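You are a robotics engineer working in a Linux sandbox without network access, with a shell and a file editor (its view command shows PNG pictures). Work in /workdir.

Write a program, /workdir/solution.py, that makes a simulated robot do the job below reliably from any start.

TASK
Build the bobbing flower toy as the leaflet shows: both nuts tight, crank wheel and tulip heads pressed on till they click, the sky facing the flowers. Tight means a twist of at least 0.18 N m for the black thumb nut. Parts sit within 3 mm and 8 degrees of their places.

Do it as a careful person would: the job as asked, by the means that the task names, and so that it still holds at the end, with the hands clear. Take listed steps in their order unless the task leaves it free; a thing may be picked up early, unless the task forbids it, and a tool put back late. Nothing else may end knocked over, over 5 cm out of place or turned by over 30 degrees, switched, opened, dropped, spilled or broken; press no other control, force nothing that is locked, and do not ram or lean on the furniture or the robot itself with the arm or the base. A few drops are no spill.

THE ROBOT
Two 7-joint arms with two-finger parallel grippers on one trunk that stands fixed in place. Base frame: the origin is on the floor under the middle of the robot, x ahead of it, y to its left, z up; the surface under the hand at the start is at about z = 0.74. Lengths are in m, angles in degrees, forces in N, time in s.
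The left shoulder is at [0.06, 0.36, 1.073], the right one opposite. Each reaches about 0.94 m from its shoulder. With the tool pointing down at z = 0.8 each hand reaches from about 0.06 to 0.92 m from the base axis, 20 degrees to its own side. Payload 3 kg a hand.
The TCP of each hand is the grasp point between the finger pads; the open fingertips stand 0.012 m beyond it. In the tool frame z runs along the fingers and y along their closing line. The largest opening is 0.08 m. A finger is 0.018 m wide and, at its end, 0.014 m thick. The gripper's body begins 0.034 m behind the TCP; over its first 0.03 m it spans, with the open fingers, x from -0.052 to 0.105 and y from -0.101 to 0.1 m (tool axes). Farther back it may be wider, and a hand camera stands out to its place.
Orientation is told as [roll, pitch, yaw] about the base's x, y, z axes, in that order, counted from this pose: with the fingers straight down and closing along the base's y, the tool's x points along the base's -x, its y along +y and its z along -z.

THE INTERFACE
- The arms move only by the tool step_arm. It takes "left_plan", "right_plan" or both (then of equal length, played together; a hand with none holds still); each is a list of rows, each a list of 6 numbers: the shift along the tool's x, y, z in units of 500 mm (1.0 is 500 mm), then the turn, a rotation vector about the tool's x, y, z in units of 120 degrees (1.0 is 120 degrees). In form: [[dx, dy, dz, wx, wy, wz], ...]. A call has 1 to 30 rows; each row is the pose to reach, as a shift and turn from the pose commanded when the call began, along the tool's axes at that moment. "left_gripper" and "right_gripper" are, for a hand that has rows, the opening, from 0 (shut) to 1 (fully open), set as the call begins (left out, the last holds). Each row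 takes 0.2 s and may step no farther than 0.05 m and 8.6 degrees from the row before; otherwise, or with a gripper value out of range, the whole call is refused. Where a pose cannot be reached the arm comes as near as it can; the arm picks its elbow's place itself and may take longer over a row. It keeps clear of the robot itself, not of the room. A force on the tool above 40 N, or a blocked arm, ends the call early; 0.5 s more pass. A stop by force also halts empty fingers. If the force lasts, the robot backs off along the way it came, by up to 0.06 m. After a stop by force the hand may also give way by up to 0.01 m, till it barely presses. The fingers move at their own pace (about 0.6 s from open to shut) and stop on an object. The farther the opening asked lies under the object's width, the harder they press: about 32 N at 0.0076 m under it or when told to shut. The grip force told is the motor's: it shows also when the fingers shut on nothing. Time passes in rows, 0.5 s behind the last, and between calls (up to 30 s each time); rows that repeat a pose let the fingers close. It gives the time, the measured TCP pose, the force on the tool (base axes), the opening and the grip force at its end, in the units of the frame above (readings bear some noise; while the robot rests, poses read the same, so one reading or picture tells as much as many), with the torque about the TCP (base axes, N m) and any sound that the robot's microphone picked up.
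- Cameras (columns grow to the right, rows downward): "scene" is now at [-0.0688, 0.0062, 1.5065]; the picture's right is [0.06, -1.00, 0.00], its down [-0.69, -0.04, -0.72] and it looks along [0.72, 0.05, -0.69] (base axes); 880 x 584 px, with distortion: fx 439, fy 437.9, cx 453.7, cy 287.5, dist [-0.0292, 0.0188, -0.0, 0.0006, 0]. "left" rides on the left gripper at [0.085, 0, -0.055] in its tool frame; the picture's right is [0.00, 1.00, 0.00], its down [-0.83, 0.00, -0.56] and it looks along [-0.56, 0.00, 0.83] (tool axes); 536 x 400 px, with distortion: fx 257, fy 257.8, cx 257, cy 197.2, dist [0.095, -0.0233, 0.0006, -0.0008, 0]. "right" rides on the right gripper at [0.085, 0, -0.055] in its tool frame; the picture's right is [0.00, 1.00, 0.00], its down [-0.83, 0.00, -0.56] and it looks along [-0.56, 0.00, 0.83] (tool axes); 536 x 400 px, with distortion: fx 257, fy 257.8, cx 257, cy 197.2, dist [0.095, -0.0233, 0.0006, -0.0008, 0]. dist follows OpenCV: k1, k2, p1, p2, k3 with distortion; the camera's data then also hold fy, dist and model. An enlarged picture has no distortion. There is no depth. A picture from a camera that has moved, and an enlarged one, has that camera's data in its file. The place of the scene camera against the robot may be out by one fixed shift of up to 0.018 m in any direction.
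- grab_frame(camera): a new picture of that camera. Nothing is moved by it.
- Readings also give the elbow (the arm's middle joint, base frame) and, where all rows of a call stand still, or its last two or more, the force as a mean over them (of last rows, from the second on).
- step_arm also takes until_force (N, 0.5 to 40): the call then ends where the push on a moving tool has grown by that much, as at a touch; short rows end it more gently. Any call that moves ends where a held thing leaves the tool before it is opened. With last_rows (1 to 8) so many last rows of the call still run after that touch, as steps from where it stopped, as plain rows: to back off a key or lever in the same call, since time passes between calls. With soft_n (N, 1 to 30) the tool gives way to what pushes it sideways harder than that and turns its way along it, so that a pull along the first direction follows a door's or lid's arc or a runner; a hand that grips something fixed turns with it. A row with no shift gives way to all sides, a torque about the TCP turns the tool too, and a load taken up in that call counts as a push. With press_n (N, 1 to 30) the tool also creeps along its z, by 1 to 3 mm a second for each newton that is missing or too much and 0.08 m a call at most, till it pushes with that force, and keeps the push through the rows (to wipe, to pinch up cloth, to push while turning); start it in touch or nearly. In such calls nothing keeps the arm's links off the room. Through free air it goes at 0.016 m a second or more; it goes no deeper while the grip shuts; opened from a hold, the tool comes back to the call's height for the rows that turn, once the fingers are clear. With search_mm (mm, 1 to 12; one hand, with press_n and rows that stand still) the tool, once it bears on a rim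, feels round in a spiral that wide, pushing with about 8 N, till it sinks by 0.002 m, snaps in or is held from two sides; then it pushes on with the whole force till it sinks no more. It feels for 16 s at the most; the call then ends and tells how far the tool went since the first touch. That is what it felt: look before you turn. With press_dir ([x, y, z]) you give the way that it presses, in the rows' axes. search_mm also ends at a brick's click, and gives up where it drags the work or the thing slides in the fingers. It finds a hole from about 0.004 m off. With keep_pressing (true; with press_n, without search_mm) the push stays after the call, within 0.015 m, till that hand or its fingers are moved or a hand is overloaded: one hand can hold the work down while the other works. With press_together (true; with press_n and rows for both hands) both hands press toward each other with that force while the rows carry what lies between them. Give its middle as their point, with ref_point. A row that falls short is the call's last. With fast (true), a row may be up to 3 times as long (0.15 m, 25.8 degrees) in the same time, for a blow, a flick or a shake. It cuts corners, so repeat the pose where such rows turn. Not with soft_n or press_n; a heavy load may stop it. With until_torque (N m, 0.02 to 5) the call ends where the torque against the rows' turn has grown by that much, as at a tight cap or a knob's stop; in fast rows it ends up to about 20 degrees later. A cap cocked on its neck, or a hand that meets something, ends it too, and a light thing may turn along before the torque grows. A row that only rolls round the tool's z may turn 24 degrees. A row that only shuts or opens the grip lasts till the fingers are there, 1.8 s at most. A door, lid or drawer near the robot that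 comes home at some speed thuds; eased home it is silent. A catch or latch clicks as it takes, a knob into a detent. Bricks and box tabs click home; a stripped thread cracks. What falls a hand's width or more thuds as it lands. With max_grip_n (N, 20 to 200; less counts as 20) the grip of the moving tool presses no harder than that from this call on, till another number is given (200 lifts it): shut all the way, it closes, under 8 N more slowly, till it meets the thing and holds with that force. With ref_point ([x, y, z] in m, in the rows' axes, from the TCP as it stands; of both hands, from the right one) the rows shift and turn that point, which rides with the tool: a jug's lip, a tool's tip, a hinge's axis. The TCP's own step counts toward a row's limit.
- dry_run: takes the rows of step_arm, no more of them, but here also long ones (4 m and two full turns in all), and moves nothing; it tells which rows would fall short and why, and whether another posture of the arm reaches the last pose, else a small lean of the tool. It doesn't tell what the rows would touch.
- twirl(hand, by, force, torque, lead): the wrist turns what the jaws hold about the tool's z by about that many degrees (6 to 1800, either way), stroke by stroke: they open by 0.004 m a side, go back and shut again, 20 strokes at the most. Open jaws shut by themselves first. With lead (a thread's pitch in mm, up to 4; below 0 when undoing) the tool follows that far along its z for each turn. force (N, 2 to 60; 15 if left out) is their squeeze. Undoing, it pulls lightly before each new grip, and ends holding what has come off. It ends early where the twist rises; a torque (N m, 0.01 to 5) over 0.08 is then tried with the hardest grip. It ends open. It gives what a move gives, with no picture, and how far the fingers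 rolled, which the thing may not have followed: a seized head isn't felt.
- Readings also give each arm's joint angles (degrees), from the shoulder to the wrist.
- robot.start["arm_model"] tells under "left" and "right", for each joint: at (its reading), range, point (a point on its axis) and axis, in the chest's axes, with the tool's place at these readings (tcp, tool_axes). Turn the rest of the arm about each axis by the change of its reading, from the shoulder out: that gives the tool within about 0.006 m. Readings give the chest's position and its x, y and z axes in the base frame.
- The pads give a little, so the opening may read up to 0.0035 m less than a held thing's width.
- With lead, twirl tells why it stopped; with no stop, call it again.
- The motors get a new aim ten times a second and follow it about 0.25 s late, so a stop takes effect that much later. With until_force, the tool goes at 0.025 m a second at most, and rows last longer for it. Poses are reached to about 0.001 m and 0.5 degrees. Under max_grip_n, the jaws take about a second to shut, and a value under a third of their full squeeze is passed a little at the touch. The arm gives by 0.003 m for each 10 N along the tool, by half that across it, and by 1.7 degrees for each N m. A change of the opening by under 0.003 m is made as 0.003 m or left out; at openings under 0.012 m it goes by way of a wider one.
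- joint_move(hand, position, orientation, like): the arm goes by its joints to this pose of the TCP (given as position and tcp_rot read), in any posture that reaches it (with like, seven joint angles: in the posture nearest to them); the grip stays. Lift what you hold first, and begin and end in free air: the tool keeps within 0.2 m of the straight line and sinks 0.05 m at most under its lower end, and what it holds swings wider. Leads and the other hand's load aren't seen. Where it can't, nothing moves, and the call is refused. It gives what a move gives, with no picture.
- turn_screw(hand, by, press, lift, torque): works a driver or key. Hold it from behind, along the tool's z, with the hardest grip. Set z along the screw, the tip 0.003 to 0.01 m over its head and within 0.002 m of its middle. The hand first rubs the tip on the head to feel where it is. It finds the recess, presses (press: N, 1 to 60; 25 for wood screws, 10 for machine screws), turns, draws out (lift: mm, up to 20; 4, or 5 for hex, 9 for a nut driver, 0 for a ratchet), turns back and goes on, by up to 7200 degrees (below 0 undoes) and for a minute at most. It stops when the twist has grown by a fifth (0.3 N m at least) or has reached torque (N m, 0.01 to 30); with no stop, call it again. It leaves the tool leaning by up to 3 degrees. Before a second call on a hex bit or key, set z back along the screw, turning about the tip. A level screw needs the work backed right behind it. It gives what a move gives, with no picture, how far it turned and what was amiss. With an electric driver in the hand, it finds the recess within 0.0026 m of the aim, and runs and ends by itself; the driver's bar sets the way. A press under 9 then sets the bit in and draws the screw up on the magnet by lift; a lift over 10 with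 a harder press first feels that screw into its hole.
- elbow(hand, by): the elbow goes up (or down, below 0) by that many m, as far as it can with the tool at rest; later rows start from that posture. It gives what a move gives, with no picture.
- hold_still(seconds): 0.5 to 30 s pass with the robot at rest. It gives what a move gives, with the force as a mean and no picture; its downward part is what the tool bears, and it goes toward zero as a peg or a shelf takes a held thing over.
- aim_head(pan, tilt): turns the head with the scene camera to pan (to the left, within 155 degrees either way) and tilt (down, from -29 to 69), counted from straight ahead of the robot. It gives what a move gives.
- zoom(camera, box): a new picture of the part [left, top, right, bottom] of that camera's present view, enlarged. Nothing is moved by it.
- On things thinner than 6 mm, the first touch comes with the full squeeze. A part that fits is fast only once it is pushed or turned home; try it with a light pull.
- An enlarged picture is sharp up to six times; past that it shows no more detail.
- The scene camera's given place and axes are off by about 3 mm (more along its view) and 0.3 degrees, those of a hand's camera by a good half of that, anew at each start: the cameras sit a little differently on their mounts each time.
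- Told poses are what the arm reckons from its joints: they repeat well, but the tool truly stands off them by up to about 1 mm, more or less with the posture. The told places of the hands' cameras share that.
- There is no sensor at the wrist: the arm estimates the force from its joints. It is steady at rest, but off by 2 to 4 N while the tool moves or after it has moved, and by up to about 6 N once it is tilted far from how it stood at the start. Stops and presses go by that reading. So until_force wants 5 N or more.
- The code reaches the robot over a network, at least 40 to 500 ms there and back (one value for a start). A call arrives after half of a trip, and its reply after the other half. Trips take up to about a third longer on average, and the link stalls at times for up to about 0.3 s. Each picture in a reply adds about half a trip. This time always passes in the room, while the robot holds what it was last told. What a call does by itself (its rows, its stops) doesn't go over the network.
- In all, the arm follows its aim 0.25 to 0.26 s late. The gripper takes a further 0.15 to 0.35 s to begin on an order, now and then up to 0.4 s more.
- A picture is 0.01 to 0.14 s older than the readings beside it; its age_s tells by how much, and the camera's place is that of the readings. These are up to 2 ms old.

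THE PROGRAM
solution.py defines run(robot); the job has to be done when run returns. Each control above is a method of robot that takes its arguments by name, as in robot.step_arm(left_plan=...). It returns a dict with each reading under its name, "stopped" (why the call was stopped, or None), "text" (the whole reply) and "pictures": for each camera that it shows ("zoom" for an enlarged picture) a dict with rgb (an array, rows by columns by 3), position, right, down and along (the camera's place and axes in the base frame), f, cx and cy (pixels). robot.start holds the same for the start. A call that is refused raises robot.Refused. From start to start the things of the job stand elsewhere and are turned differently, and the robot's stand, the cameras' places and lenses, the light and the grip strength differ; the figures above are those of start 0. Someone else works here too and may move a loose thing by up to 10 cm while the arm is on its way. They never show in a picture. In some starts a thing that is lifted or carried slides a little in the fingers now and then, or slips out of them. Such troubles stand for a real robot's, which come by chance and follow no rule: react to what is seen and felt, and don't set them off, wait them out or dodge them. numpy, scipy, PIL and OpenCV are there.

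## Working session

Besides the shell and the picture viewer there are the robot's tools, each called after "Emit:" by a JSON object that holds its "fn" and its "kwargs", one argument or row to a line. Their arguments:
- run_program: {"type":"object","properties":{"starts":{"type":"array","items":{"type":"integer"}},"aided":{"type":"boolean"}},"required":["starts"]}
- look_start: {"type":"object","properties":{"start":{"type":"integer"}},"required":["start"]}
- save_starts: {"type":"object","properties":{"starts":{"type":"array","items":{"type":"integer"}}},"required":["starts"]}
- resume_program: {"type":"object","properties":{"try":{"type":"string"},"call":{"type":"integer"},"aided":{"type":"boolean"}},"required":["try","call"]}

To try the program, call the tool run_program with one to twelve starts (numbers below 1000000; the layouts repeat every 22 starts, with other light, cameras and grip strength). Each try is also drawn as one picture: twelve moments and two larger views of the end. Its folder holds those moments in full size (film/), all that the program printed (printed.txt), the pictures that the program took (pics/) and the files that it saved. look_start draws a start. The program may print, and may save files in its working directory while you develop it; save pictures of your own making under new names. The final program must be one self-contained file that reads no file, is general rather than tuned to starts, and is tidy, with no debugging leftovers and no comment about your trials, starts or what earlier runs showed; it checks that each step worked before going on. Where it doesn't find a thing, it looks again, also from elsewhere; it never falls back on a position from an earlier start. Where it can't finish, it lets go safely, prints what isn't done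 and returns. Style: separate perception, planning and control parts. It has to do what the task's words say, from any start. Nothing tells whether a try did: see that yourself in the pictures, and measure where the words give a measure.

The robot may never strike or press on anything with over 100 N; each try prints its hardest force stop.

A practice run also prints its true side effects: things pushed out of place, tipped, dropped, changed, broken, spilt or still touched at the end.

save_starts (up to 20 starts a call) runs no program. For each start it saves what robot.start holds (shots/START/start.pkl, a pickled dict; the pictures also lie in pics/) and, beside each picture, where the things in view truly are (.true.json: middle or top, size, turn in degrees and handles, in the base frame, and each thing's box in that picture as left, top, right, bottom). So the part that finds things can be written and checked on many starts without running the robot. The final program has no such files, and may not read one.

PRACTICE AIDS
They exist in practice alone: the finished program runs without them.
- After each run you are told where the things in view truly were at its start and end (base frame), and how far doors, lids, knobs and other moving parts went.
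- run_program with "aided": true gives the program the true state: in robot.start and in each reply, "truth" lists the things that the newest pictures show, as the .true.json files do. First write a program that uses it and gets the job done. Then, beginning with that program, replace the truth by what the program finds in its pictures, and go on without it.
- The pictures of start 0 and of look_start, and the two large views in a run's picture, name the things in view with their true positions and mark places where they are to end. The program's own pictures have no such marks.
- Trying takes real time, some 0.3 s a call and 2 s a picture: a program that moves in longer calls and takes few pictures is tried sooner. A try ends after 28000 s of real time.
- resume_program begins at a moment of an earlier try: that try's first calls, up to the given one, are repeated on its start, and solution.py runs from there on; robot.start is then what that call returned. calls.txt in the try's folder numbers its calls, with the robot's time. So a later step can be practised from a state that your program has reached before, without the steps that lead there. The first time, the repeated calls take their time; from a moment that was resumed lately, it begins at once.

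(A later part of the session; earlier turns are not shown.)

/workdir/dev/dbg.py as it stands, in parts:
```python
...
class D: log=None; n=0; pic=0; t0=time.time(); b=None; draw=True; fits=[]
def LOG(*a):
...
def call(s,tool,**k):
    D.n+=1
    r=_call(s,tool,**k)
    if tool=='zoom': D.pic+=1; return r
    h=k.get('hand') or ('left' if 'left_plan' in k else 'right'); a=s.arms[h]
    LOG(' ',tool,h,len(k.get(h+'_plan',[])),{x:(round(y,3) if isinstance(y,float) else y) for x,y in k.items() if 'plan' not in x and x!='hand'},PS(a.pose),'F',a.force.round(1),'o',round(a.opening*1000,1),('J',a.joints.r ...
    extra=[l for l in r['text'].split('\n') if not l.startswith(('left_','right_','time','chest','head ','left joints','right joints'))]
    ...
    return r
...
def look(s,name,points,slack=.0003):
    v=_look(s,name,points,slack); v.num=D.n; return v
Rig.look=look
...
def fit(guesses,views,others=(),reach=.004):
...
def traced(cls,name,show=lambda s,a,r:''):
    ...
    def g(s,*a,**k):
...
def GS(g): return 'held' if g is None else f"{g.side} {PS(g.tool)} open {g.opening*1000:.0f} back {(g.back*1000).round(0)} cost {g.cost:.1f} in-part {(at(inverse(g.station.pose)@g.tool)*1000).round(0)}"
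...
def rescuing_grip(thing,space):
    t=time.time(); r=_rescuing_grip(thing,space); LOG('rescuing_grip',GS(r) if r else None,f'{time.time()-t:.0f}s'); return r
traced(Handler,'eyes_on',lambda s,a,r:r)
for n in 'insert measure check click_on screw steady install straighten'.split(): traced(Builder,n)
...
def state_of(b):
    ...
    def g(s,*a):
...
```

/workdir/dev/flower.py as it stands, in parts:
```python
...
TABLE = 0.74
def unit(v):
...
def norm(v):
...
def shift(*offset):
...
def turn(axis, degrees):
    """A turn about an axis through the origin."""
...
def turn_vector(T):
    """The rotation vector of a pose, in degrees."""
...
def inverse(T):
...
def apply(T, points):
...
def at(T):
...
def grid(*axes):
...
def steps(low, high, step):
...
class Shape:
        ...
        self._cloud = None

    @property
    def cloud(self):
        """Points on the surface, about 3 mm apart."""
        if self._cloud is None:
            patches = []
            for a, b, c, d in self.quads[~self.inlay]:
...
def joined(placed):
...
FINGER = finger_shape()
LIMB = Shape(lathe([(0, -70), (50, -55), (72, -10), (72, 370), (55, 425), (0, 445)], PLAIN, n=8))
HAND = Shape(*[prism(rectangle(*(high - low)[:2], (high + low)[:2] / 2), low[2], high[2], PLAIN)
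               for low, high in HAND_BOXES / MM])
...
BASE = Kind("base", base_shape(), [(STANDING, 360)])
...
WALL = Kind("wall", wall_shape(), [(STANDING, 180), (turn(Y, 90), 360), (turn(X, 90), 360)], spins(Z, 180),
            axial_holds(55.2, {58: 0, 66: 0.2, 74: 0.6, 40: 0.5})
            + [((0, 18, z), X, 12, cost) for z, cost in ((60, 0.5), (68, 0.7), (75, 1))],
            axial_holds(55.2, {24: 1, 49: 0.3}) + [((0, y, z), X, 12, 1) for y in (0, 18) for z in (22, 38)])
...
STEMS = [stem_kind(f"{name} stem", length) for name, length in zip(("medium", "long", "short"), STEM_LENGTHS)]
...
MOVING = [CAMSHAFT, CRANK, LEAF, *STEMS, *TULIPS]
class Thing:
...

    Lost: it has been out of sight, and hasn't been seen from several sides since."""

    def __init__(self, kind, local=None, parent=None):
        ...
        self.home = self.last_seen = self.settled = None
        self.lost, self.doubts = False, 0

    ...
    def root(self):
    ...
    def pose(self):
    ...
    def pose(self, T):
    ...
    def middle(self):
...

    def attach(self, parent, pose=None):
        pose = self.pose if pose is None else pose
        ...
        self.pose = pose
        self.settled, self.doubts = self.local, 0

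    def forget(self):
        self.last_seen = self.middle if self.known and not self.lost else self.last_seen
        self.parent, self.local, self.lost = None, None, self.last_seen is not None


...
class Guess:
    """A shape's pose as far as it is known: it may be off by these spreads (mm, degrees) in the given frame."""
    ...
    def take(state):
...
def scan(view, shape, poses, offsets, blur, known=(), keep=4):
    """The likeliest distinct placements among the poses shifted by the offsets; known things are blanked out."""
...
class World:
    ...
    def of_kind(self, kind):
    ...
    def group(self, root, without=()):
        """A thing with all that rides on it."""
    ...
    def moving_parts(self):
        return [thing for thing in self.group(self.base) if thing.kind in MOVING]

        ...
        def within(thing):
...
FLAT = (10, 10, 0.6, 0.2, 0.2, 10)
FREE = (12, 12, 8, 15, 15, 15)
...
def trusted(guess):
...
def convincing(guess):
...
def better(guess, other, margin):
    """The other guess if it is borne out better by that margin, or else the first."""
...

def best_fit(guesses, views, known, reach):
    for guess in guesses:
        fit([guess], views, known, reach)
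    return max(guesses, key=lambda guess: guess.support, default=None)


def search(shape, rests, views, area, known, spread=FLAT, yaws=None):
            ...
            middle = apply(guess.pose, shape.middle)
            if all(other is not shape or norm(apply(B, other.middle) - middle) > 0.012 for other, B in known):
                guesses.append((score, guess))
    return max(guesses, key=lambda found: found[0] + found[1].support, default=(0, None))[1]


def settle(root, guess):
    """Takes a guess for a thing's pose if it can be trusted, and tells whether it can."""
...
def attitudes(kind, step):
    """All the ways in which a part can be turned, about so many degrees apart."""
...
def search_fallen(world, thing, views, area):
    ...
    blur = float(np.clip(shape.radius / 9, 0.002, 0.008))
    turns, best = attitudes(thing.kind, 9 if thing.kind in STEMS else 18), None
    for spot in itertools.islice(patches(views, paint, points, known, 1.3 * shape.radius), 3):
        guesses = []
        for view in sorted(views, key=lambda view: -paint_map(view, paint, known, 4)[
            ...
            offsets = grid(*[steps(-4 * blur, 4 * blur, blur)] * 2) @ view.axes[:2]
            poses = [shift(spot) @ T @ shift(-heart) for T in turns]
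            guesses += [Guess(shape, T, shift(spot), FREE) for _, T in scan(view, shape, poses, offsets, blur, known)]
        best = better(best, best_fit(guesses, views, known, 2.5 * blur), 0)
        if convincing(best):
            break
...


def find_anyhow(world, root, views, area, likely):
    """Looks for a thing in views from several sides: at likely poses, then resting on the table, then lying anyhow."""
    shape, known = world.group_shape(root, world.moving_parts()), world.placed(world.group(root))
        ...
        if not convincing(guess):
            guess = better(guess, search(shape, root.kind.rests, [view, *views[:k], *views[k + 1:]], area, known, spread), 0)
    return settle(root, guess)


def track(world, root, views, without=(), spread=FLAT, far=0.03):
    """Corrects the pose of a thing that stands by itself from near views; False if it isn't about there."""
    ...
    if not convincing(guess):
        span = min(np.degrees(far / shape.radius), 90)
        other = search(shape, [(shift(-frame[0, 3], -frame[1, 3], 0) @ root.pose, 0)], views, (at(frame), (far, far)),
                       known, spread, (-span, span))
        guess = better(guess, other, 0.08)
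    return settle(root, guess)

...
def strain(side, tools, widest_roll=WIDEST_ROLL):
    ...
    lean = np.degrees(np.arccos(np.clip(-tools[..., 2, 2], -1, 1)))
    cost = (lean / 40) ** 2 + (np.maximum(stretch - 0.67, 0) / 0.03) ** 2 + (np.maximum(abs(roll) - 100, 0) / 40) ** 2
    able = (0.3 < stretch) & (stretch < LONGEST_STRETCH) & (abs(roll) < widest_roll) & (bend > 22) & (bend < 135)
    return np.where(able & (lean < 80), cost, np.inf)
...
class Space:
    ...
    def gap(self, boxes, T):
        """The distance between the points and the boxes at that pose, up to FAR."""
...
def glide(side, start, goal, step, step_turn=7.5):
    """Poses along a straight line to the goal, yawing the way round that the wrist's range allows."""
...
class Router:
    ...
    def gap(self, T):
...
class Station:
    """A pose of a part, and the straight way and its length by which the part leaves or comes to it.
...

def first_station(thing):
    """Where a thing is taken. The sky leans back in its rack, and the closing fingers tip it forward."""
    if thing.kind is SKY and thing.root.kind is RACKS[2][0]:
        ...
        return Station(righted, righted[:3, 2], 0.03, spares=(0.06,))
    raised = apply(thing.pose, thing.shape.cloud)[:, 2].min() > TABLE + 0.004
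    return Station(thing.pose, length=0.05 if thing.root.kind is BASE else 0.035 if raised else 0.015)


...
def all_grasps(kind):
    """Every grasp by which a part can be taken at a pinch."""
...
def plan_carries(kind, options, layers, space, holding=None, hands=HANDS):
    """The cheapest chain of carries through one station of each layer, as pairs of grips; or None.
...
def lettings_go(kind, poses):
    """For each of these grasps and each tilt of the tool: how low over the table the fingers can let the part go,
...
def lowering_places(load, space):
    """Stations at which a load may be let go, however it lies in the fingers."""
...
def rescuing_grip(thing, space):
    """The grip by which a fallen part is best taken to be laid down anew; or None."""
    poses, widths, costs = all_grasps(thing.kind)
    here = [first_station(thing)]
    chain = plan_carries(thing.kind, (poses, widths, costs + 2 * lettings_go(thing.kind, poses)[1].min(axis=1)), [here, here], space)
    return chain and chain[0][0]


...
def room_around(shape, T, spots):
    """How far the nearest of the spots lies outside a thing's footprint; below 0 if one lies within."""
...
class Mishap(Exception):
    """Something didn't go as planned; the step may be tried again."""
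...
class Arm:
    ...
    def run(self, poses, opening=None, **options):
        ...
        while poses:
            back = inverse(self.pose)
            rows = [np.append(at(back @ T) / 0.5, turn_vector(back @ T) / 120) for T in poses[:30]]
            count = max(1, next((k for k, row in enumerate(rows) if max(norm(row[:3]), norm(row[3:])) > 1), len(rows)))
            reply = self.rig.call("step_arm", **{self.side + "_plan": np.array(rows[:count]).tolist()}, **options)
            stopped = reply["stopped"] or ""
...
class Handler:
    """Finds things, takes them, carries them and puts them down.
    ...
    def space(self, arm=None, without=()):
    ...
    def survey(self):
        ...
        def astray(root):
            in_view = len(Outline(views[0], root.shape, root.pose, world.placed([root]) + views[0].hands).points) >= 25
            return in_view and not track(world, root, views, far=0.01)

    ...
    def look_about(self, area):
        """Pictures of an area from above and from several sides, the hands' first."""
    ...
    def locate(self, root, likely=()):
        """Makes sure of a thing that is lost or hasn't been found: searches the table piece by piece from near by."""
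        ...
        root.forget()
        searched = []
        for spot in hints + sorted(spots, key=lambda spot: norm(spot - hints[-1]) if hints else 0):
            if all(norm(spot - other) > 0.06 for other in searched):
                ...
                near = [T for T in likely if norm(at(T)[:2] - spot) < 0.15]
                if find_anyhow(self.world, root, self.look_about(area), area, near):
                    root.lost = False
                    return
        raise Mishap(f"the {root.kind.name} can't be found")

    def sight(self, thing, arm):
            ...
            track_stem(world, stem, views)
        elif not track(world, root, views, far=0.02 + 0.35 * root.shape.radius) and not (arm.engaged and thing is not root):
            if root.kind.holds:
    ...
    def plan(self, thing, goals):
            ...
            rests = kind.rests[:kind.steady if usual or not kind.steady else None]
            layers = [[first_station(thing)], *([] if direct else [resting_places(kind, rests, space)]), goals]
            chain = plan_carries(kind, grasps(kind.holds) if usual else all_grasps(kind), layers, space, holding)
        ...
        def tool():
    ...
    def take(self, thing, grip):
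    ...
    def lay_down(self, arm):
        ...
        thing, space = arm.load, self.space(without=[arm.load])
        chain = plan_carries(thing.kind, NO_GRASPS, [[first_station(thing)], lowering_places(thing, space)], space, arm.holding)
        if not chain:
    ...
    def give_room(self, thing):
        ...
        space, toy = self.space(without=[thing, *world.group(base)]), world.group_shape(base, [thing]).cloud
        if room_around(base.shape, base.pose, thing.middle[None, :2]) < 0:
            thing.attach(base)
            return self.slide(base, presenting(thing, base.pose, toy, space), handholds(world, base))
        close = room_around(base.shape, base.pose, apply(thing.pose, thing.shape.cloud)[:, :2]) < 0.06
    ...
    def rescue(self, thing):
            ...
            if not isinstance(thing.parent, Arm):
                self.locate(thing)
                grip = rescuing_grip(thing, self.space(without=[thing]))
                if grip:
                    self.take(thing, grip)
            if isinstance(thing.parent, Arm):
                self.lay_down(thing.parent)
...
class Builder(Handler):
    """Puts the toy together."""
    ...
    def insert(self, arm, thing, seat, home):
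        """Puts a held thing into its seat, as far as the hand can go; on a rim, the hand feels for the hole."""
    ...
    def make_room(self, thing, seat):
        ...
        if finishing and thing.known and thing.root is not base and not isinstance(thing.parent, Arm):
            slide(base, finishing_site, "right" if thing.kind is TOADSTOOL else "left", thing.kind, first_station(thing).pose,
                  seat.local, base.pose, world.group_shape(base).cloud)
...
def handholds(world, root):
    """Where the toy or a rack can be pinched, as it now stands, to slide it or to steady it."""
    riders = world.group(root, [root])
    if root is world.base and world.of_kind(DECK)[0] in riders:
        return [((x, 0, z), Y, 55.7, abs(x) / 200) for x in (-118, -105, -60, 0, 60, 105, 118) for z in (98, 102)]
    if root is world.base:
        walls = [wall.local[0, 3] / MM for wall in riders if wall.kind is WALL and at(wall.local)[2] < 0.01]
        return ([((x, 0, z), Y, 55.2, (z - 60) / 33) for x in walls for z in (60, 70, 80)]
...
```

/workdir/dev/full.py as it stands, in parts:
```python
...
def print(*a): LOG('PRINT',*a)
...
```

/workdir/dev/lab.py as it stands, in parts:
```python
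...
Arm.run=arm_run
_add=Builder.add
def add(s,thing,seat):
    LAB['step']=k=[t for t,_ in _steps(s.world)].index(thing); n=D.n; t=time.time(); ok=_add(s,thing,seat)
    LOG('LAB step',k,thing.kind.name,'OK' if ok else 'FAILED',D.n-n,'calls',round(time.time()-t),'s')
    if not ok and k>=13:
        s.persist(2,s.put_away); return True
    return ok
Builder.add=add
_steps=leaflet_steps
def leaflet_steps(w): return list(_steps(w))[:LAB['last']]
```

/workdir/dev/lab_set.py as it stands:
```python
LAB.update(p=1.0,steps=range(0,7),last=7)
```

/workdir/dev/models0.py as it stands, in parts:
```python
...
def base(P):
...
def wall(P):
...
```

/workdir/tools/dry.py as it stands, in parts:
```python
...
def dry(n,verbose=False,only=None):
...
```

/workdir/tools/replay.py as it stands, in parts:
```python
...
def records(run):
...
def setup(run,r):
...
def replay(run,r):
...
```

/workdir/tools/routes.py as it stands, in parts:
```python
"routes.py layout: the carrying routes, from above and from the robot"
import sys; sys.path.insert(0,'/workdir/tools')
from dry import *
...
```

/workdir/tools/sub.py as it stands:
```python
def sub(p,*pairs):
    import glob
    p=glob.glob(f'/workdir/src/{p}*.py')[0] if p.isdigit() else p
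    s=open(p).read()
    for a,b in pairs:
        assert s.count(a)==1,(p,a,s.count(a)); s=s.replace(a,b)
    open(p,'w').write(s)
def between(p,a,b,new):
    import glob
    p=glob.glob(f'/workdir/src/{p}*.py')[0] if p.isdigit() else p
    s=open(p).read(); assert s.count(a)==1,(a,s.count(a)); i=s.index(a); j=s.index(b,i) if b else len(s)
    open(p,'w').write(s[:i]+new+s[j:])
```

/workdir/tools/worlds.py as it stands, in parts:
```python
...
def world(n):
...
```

```bash
cd /workdir && cat > /tmp/e1.py <<'E'
import sys; sys.path.insert(0,'/workdir/tools')
from sub import sub,between
sub('25',('''    Lost: it has been out of sight, and hasn't been seen from several sides since."""''',
'''    Lost: it has been out of sight, and hasn't been seen from several sides since. Stray: it has fallen onto the toy."""'''),
("self.lost, self.doubts = False, 0","self.lost, self.stray, self.doubts = False, False, 0"),
("self.settled, self.doubts = self.local, 0","self.settled, self.stray, self.doubts = self.local, False, 0"),
("self.parent, self.local, self.lost = None, None, self.last_seen is not None","self.parent, self.local, self.stray, self.lost = None, None, False, self.last_seen is not None"),
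("if thing.kind in MOVING]","if thing.kind in MOVING and not thing.stray]"),
('''    def attach(self, parent, pose=None):''','''    @property
    def bottom(self):
        return apply(self.pose, self.shape.cloud)[:, 2].min() - TABLE

    def attach(self, parent, pose=None):'''))
sub('35',('''def best_fit(guesses, views, known, reach):
    for guess in guesses:
        fit([guess], views, known, reach)
    return max(guesses, key=lambda guess: guess.support, default=None)
''','''def best_fit(guesses, views, known, reach, test=lambda guess, known: True):
    for guess in guesses:
        fit([guess], views, known, reach)
    return max((guess for guess in guesses if test(guess, known)), key=lambda guess: guess.support, default=None)


def possible(guess, known):
    """Whether a guess keeps out of the table and of the known things; a slot or a shadow may look like a dark part."""
    points = apply(guess.pose, guess.shape.cloud[::1 + len(guess.shape.cloud) // 300])
    inside = points[:, 2] < TABLE - 0.002
    for shape, T in known:
        local = apply(inverse(T), points)[:, None]
        inside |= ((local > shape.boxes[:, 0] + 0.002) & (local < shape.boxes[:, 1] - 0.002)).all(axis=2).any(axis=1)
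    return inside.mean() < 0.2
'''),
('''            if all(other is not shape or norm(apply(B, other.middle) - middle) > 0.012 for other, B in known):
                guesses''','''            if possible(guess, known) and all(other is not shape or norm(apply(B, other.middle) - middle) > 0.012
                                              for other, B in known):
                guesses'''),
('''    turns, best = attitudes(thing.kind, 9 if thing.kind in STEMS else 18), None
''','''    turns, best = attitudes(thing.kind, 9 if thing.kind in STEMS else 18), None
    level = [turn(Z, yaw) @ shift(-at(T)) @ T for T, period in thing.kind.rests for yaw in range(0, period, 10)]
'''),
('''            poses = [shift(spot) @ T @ shift(-heart) for T in turns]
            guesses += [Guess(shape, T, shift(spot), FREE) for _, T in scan(view, shape, poses, offsets, blur, known)]
        best = better(best, best_fit(guesses, views, known, 2.5 * blur), 0)
''','''            for choice, keep in ((level, 2), (turns, 4)):
                poses = [shift(spot) @ T @ shift(-heart) for T in choice]
                guesses += [Guess(shape, T, shift(spot), FREE) for _, T in scan(view, shape, poses, offsets, blur, known, keep)]
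        best = better(best, best_fit(guesses, views, known, 2.5 * blur, possible), 0)
'''),
('''known, spread), 0)
    return settle(root, guess)
''','''known, spread), 0)
    return guess
'''),
('''def find_anyhow(world, root, views, area, likely):
    """Looks for a thing in views from several sides: at likely poses, then resting on the table, then lying anyhow."""''',
'''def search_anyhow(world, root, views, area, likely):
    """The best guess of a thing in views from several sides: at likely poses, lying anyhow or resting on the table."""'''),
("def track(world, root, views, without=(), spread=FLAT, far=0.03):","def track(world, root, views, without=(), spread=FLAT, far=None):"),
('''        span = min(np.degrees(far''','''        far = far or 0.02 + 0.35 * root.shape.radius
        span = min(np.degrees(far'''),
("guess = better(guess, other, 0.08)","guess = better(guess, other, 0.08 if convincing(other) else 0.2)"),
('''def track(world''','''def settle_fallen(world, root, guess):
    """The same for a thing that may have come to lie on the toy."""
    if settle(root, guess):
        root.pose, root.lost = shift(0, 0, max(-root.bottom, 0)) @ root.pose, False
        if root.kind.holds and root.bottom > 0.01 and room_around(BASE.shape, world.base.pose, root.middle[None, :2]) < 0.003:
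            root.attach(world.base)
            root.stray = True
    return trusted(guess)


def track(world'''))
sub('50',('''    cost = (lean / 40) ** 2 + (np.maximum(stretch - 0.67, 0) / 0.03) ** 2 + (np.maximum(abs(roll) - 100, 0) / 40) ** 2
''','''    straightness = 107 - bend - 100 * stretch   # where hand and forearm come into line, the arm swings about
    cost = sum(np.maximum(excess, 0) ** 2
               for excess in (lean / 40, (stretch - 0.67) / 0.03, (abs(roll) - 100) / 40, straightness / 10))
'''),
('''def first_station(thing):
    """Where a thing is taken. The sky leans back in its rack, and the closing fingers tip it forward."""''',
'''def first_station(thing, space):
    """Where a thing is taken. The sky leans back in its rack, and the closing fingers tip it forward."""'''),
('''    raised = apply(thing.pose, thing.shape.cloud)[:, 2].min() > TABLE + 0.004
    return Station(thing.pose, length=0.05 if thing.root.kind is BASE else 0.035 if raised else 0.015)
''','''    if thing.stray:
        ways = [Z, *unit(grid((-1, 1), (0, -0.5, 0.5), (1, 0.25)))]
        return Station(thing.pose, max(ways, key=lambda way: min(0.003, *[
            space.gap(thing.shape.boxes, shift(way * length) @ thing.pose) for length in steps(0.02, 0.05, 0.01)])), 0.05)
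    return Station(thing.pose, length=0.05 if thing.root.kind is BASE else 0.035 if thing.bottom > 0.004 else 0.015)
'''),
('''    """The grip by which a fallen part is best taken to be laid down anew; or None."""
    poses, widths, costs = all_grasps(thing.kind)
    here = [first_station(thing)]
    chain = plan_carries(thing.kind, (poses, widths, costs + 2 * lettings_go(thing.kind, poses)[1].min(axis=1)), [here, here], space)
    return chain and chain[0][0]
''','''    """The grip by which a fallen part is best taken to be laid down anew, and the part's pose in it; or None.

    If need be the fingers come aslant, and turn the part as they shut."""
    (poses, widths, costs), here = all_grasps(thing.kind), first_station(thing, space)
    costs = costs + 2 * lettings_go(thing.kind, poses)[1].min(axis=1)
    for slant in (0, 18, -18, 36, -36):
        chain = plan_carries(thing.kind, (poses @ turn(X, slant), widths, costs), [[here], [here]], space)
        if chain:
            grip = chain[0][0]
            return grip, turn(X, slant) @ inverse(grip.tool) @ thing.pose
        here.spares = (0.04, 0.028, 0.018)
    return None
'''))
sub('60',('''            back = inverse(self.pose)
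''','''            back = inverse(self.pose)
            if norm(at(back @ poses[0])) > 0.049 or norm(turn_vector(back @ poses[0])) > 8.5:
                poses = glide(self.side, self.pose, poses[0], 0.03) + poses[1:]
'''))
sub('70',("not track(world, root, views, far=0.01)","not track(world, root, views)"),
("not track(world, root, views, far=0.02 + 0.35 * root.shape.radius)","not track(world, root, views)"),
('''        searched = []
''','''        searched, best = [], None
'''),
('''                if find_anyhow(self.world, root, self.look_about(area), area, near):
                    root.lost = False
                    return
        raise Mishap(f"the {root.kind.name} can't be found")
''','''                best = better(best, search_anyhow(self.world, root, self.look_about(area), area, near), 0)
                if trusted(best) and best.support > 0.72 - 0.03 * len(searched):
                    break
        if not settle_fallen(self.world, root, best):
            raise Mishap(f"the {root.kind.name} can't be found")
'''),
("layers = [[first_station(thing)], *(","layers = [[first_station(thing, space)], *("),
("[[first_station(thing)], lowering_places(thing, space)]","[[Station(thing.pose)], lowering_places(thing, space)]"),
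('''        if room_around(base.shape, base.pose, thing.middle[None, :2]) < 0:
            thing.attach(base)
''','''        if thing.stray:
'''),
('''                self.locate(thing)
                grip = rescuing_grip(thing, self.space(without=[thing]))
                if grip:
                    self.take(thing, grip)
''','''                self.locate(thing)
                grip, thing.pose = rescuing_grip(thing, self.space(without=[thing])) or (None, thing.pose)
'''),
("thing.kind, first_station(thing).pose,","thing.kind, first_station(thing, self.space()).pose,"))
sub('70',('''                grip, thing.pose = rescuing_grip(thing, self.space(without=[thing])) or (None, thing.pose)
''','''                grip, held = rescuing_grip(thing, self.space(without=[thing])) or (None, None)
                if grip:
                    self.take(thing, grip)
                    thing.attach(thing.parent, thing.parent.pose @ held)
'''))
sub('80',("    riders = world.group(root, [root])\n","    riders = [thing for thing in world.group(root, [root]) if not thing.stray]\n"),
("if wall.kind is WALL and at(wall.local)[2] < 0.01]","if wall.kind is WALL]"))
E
python /tmp/e1.py; grep -n "room_around\|find_anyhow\|first_station" src/*.py dev/dbg.py tools/*.py | cut -c1-170
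```

```text
src/35_world.py:134:def find_anyhow(world, root, views, area, likely):
src/50_planning.py:298:def first_station(thing):
src/50_planning.py:516:    here = [first_station(thing)]
src/50_planning.py:562:def room_around(shape, T, spots):
src/50_planning.py:584:        return room_around(shape, T, taken) + nudge
src/50_planning.py:617:    room = np.array([[room_around(BASE.shape, between(base, T, share), spots) for share in (0, 0.2, 1)] for T in poses])
src/50_planning.py:670:        costs += [(max(-room_around(BASE.shape, T, needed), 0) / 0.012) ** 2 for T in poses]
src/70_job.py:166:                if find_anyhow(self.world, root, self.look_about(area), area, near):
src/70_job.py:216:            layers = [[first_station(thing)], *([] if direct else [resting_places(kind, rests, space)]), goals]
src/70_job.py:344:        chain = plan_carries(thing.kind, NO_GRASPS, [[first_station(thing)], lowering_places(thing, space)], space, arm.holding)
src/70_job.py:358:        if room_around(base.shape, base.pose, thing.middle[None, :2]) < 0:
src/70_job.py:361:        close = room_around(base.shape, base.pose, apply(thing.pose, thing.shape.cloud)[:, :2]) < 0.06
src/70_job.py:609:            slide(base, finishing_site, "right" if thing.kind is TOADSTOOL else "left", thing.kind, first_station(thing).pose,
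dev/dbg.py:59:_find_anyhow=find_anyhow
dev/dbg.py:60:def find_anyhow(world,root,views,area,likely):
dev/dbg.py:61:    t=time.time(); r=_find_anyhow(world,root,views,area,likely)
dev/dbg.py:62:    LOG('find_anyhow',root.kind.name,np.round(area[0],2),r,(root.middle*1000).round(1) if r else '',('z-axis',root.pose[:3,2].round(2)) if r else '',f'{time
tools/dry.py:34:        chain=plan_carries(th.kind,NO_GRASPS,[[first_station(th)],lowering_places(th,space)],space,arm.holding)Traceback (most recent call last):
  File "/tmp/e1.py", line 3, in <module>
    sub('25',('''    Lost: it has been out of sight, and hasn't been seen from several sides since."""''',
    ~~~^^^^^^^^^^^^^^^^^^^^^^^^^^^^^^^^^^^^^^^^^^^^^^^^^^^^^^^^^^^^^^^^^^^^^^^^^^^^^^^^^^^^^^^^^^^^^^^^^^^
    '''    Lost: it has been out of sight, and hasn't been seen from several sides since. Stray: it has fallen onto the toy."""'''),
    ^^^^^^^^^^^^^^^^^^^^^^^^^^^^^^^^^^^^^^^^^^^^^^^^^^^^^^^^^^^^^^^^^^^^^^^^^^^^^^^^^^^^^^^^^^^^^^^^^^^^^^^^^^^^^^^^^^^^^^^^^^^^^^^^
    ...<7 lines>...
    
    
        def attach(self, parent, pose=None):'''))
        ^^^^^^^^^^^^^^^^^^^^^^^^^^^^^^^^^^^^^^^^^
  File "/workdir/tools/sub.py", line 6, in sub
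    assert s.count(a)==1,(p,a,s.count(a)); s=s.replace(a,b)
           ^^^^^^^^^^^^^
AssertionError: ('/workdir/src/25_things.py', 'if thing.kind in MOVING]', 0)
```

```bash
cd /workdir && python - <<'E'
s=open('/tmp/e1.py').read()
s=s.replace('''("if thing.kind in MOVING]","if thing.kind in MOVING and not thing.stray]"),\n''','')
s=s.replace("sub('35',(","sub('35',(\"if thing.kind in MOVING]\",\"if thing.kind in MOVING and not thing.stray]\"),(",1)
s+='''
f=\'\'\'def room_around(shape, T, spots):
    """How far the nearest of the spots lies outside a thing's footprint; below 0 if one lies within."""
    outside = abs((spots - T[:2, 3]) @ T[:2, :2]) - shape.boxes[0, 1, :2]
    return (np.linalg.norm(np.maximum(outside, 0), axis=1) + np.minimum(outside.max(axis=1), 0)).min()


\'\'\'
sub('50',(f,''))
sub('20',('def joined(placed):',f+'def joined(placed):'))
'''
open('/tmp/e1.py','w').write(s)
E
python /tmp/e1.py && cat tools/dry.py && cat dev/build.py
```

```text
"dry.py layouts [steps]: the planner on the true layouts, nothing moves"
import sys,time; sys.path.insert(0,'/workdir/tools')
from worlds import *
def PS(T): return f"{angle_between(T[:3,2],-Z):.0f}>{heading(T[:3,2]):.0f}"
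class FakeArm(Arm):
    pose=None; opening=.08
class Dry(Builder):
    def __init__(s,w):
        s.world=w; s.out=[]; s.failures=[]; s.misplaced=False; s.rig=s; s.arms={h:FakeArm(s,h) for h in HANDS}; s.reset()
        for r in w.racks: r.home=r.pose
    def reset(s):
        for h,a in s.arms.items(): a.pose=PARKED[h]; a.load=None
    def way(s,arm,goal,opening):
        if route(arm.side,arm.pose,goal,s.space(arm),opening,arm.load) is None: s.out.append('NOWAY')
        arm.pose=goal
    def slide(s,root,goal,holds,least=.03):
        if norm(apply(goal,root.shape.corners)-apply(root.pose,root.shape.corners))<least: return False
        d=at(goal)-at(root.pose); m=f"<{root.kind.name[:3]} {d[0]*1000:.0f},{d[1]*1000:.0f},{turn_vector(inverse(root.pose)@goal)[2]:.0f}"
        try:
            if s.on: a,b=s.grips_on(root,holds,goal); m+=a.side[0].upper()
            root.pose=goal
        except Mishap: m+=' NOGRIP'
        if s.on or root.kind is BASE: s.out.append(m+'>')
        if 'NOGRIP' in m: raise Mishap('nogrip')
        return True
    def locate(s,root,likely=()):
        if not root.known: root.pose=root.true; root.lost=False
    def take(s,th,a):
        arm=s.arms[a.side]; s.way(arm,shift(a.back)@a.tool,a.opening)
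        th.pose=a.station.pose; arm.pose=a.tool; th.attach(arm); arm.load=th; arm.load_width=a.width; arm.pose=shift(a.station.way*a.station.length)@a.tool
        s.out.append(f'take({a.cost:.0f})' if s.rescuing else '')
    def lay_down(s,arm):
        th,space=arm.load,s.space(without=[arm.load])
        chain=plan_carries(th.kind,NO_GRASPS,[[first_station(th)],lowering_places(th,space)],space,arm.holding)
        if not chain: s.out.append('NOLAY'); raise Mishap('nolay')
        g=chain[0][1]; s.way(arm,shift(0,0,.05)@g.tool,g.width); T=g.station.pose
        centre,heights,_,_=toppling(th.kind); ups=DIRECTIONS.data; k=DIRECTIONS.query(T[2,:3])[1]; near=DIRECTIONS.query(ups,9)[1]
        for _ in range(200): k=near[k][heights[near[k]].argmin()]
        R=turn_onto(T[:3,:3]@ups[k],Z)@T; c=apply(T,centre); R=shift(c-apply(R,centre))@R
        R=shift(0,0,TABLE-apply(R,th.shape.quads.reshape(-1,3))[:,2].min())@R
        s.out.append(f'lay(tilt {angle_between(T[:3,:3]@ups[k],Z):.0f} z{R[2,2]:.1f})'); th.attach(None,R); arm.load=None; s.reset()
    def rake(s,th):
        push=raking(th,s.space(without=[th]))
        if not push: s.out.append('NORAKE'); raise Mishap('norake')
        side,a,b=push; th.pose=b@inverse(a)@th.pose; s.out.append(f'rake{norm(at(a)-at(b))*1000:.0f}')
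    rescuing=False
    def rescue(s,th):
        def forget(): th.true=th.pose; Thing.forget(th)
        th.forget=forget; s.rescuing=True
        try: Builder.rescue(s,th)
        finally: s.rescuing=False; s.locate(th)
    def carry_all(s,th,seat,verbose):
        m=''
        for _ in range(5):
            goals=seat.stations()
            c=s.plan(th,goals)
            if c is None:
                m+='-'; s.misplaced=True
                try: s.rescue(th)
                except Mishap: return m+'FAIL',seat.pose
                try: s.make_room(th,seat)
                except Mishap: pass
                continue
            a,b=c; arm=s.arms[a.side]; s.take(th,a)
            s.way(arm,standoff(b,th,s.space(arm)),a.width)
            th.attach(None,b.station.pose); arm.load=None; arm.pose=shift(b.back)@b.tool
            if b.station not in goals or True: s.way(arm,PARKED[arm.side],.08)
            m+=a.side[0].upper()+(f'({a.cost+b.cost:.0f})' if a.cost+b.cost>2.5 else '')+(f'v{b.station.short*1000:.0f}' if b.station.short else '')
            if verbose: print(th.kind.name,PS(a.tool),round(a.cost,1),round(float(posture(a.side,a.tool)[0]),3),PS(b.tool),round(b.cost,1),round(float(posture(a.side,b.tool)[0]),3),(at(inverse(b.station.pose)@b.tool)*1000).round().tolist())
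            if th.kind is SKY: m+=f"[{(inverse(b.station.pose)@b.tool)[0,3]*1000:.0f} {posture(a.side,a.tool)[0]:.3f} {posture(a.side,b.tool)[0]:.3f}]"
            if b.station in goals: return m,shift(-seat.way*b.station.short)@b.station.pose
        return m+'FAIL',seat.pose
def dry(n,verbose=False,only=None):
    w=world(n); b=Dry(w); b.out.append(f'{n}:')
    for k,(th,seat) in enumerate(leaflet_steps(w)):
        b.on=not only or k in only; T=seat.pose
        try: b.make_room(th,seat)
        except Mishap: pass
        T=seat.pose
        if not th.known: b.out.append('?'+th.kind.name[:3])
        elif b.on:
            if k==4: b.out.append('/'.join(f"{posture(s,w.base.pose@at_mm(*st,135)@DOWN)[0]:.3f}" for s,st in zip(HANDS,STUDS)))
            t=time.time(); m,T=b.carry_all(th,seat,verbose); b.out.append(th.kind.name[:3]+':'+m+(f'[{time.time()-t:.0f}s]' if time.time()-t>25 else ''))
        th.attach(seat.host,T)
        if th.kind in STEMS: th.pose=shift(0,0,-.006)@th.pose
    print(' '.join(x for x in b.out if x),flush=True); return w
if __name__=='__main__':
    only=eval(sys.argv[2]) if len(sys.argv)>2 else None; ns=eval(sys.argv[1])
    for n in np.ravel(ns): dry(int(n),np.ndim(ns)==0,only)
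"""usage: build.py [hook]  -> concatenates src/*.py into flower.py (importable) and solution.py (plus a dev hook)"""
import glob,sys
def text(): return ''.join(open(f).read() for f in sorted(glob.glob('/workdir/src/[0-9]*.py')))
if __name__=='__main__':
    t=text(); open('/workdir/dev/flower.py','w').write(t)
    if len(sys.argv)>1:
        for h in sys.argv[1:]:
            if h!='final': t+='\n\n'+open(f'/workdir/dev/{h}.py').read()
        open('/workdir/solution.py','w').write(t)
```

```bash
cd /workdir && python - <<'E'
s=open('dev/dbg.py').read()
a=s.index('_find_anyhow=find_anyhow'); b=s.index("traced(Handler,'eyes_on'")
s=s[:a]+'''_search_anyhow=search_anyhow
def search_anyhow(world,root,views,area,likely):
    if D.record and D.b:
        names={id(FINGER):'F',id(HAND):'H',id(LIMB):'L'}
        pickle.dump(dict(state=state_of(D.b),root=world.things.index(root),area=area,likely=likely,truth=getattr(D,'truth',None),
            views=[dict(num=v.num,jpg=cv2.imencode('.png',v.raw)[1],name=v.name,origin=v.origin,axes=v.axes,f=v.focal,c=v.middle,slack=v.slack,hands=[(names[id(s)],T) for s,T in v.hands]) for v in views]),open(f'fa_{D.n:04d}.pkl','wb'))
    t=time.time(); g=_search_anyhow(world,root,views,area,likely)
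    LOG('find_anyhow',root.kind.name,np.round(area[0],2),f's{g.support:.2f}' if g else None,(apply(g.pose,root.shape.middle)*1000).round(1) if trusted(g) else '',('z-axis',g.pose[:3,2].round(2)) if trusted(g) else '',f'{time.time()-t:.0f}s'); return g
_rescuing_grip=rescuing_grip
def rescuing_grip(thing,space):
    t=time.time(); r=_rescuing_grip(thing,space); LOG('rescuing_grip',GS(r[0])+f' slant {norm(turn_vector(inverse(r[0].tool@r[1])@thing.pose)):.0f}' if r else None,f'{time.time()-t:.0f}s'); return r
_init=Handler.__init__
def init(s,robot): _init(s,robot); D.b=s
Handler.__init__=init
'''+s[b:]
s=s.replace("    if tool=='zoom': D.pic+=1; return r","    if tool=='zoom': D.pic+=1; D.raw=np.array(r['pictures']['zoom']['rgb']); D.truth=r.get('truth'); return r")
s=s.replace("v.num=D.n; return v","v.num=D.n; v.raw=D.raw; return v")
open('dev/dbg.py','w').write(s)
s=open('dev/lab.py').read()
a=s.index('_add=Builder.add'); b=s.index('_steps=leaflet_steps')
s=s[:a]+'''_add=Builder.add
class Enough(Exception): pass
_persist=Builder.persist
def persist(s,tries,step,*a):
    if D.n>LAB.get('until',1e9): LAB['until']=1e9; raise Enough()
    return _persist(s,tries,step,*a)
Builder.persist=persist
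def add(s,thing,seat):
    LAB['step']=k=[t for t,_ in _steps(s.world)].index(thing); n=D.n; t=time.time()
    if seat.host.root is not s.world.base or seat.host.stray or seat.host in LAB.setdefault('failed',[]): return True
    LAB['until']=n+LAB.get('calls',260)
    try: ok=_add(s,thing,seat)
    except Enough: ok=False
    LAB['until']=1e9
    LOG('LAB step',k,thing.kind.name,'OK' if ok else 'FAILED',D.n-n,'calls',round(time.time()-t),'s')
    if not ok and k>=6:
        LAB['failed'].append(thing); s.persist(2,s.put_away); return True
    return ok
Builder.add=add
Builder.straighten=lambda s,leaf:None
'''+s[b:]
open('dev/lab.py','w').write(s)
s=open('tools/dry.py').read().replace("[[first_station(th)],lowering","[[Station(th.pose)],lowering")
open('tools/dry.py','w').write(s)
E
echo "LAB.update(p=1.0,steps=range(6,19),last=19)" > dev/lab_set.py
python dev/build.py && (OMP_NUM_THREADS=1 python tools/dry.py "[3,7]" > /tmp/d1.txt 2>&1 &) ; cat > /tmp/t6.py <<'E'
import sys; sys.argv=['x']; exec(open('/workdir/tools/replay.py').read().split("if __name__")[0])
R=[r for r in records('049_start6') if r['n']>=37][0]
b,a=setup('049_start6',R); w=b.world; th=w.of_kind(WALL)[0]; print(th.middle,th.bottom)
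th.pose=shift(0,0,max(-th.bottom,0))@th.pose
r=rescuing_grip(th,b.space(without=[th]))
E
OMP_NUM_THREADS=1 python /tmp/t6.py; sleep 100; cat /tmp/d1.txt
```

```text
[0.65 0.17 0.76] -0.0006798818714514043
rescuing_grip left [670.4 176.4 781.2] yaw 60 lean 26>151 open 52 back [ 21. -12.  49.] cost 0.1 in-part [ 0. 24. 22.] slant 18 1s
3: wal:L <bas -28,-17,-21L> wal:L cam:R dec:R <cra -40,0,-3L> <bas -50,30,12R> 0.596/0.663 nut:L nut:R cra:LR sho:R med:R lon:R lea:R lea:R lea:R pur:R red:R yel:R <bas 0,-20,0R> toa:R <sky -34,2,18L> <bas 0,-50,0R> fen:L(4) <bas -5,10,0R> sky:L[-25 0.678 0.675]
7: wal:L <bas -20,-40,2L> wal:L cam:R dec:R <cra -40,0,-9L> <bas -20,0,3R> 0.658/0.693 nut:L <bas -20,20,-9R> nut:R cra:LR sho:R med:R lon:R lea:R lea:L lea:R pur:R red:R yel:R <bas 0,0,12R> toa:R <sky -43,4,22L> <bas 0,-20,0R> fen:L(4) <bas -5,40,3R> sky:L[-25 0.675 0.675]
```

```bash
cd /workdir && echo "LAB.update(p=0.85,steps=range(6,19),last=19)" > dev/lab_set.py && python dev/build.py dbg full lab && python -c "import ast;ast.parse(open('solution.py').read())"
```

```text
(no output)
```

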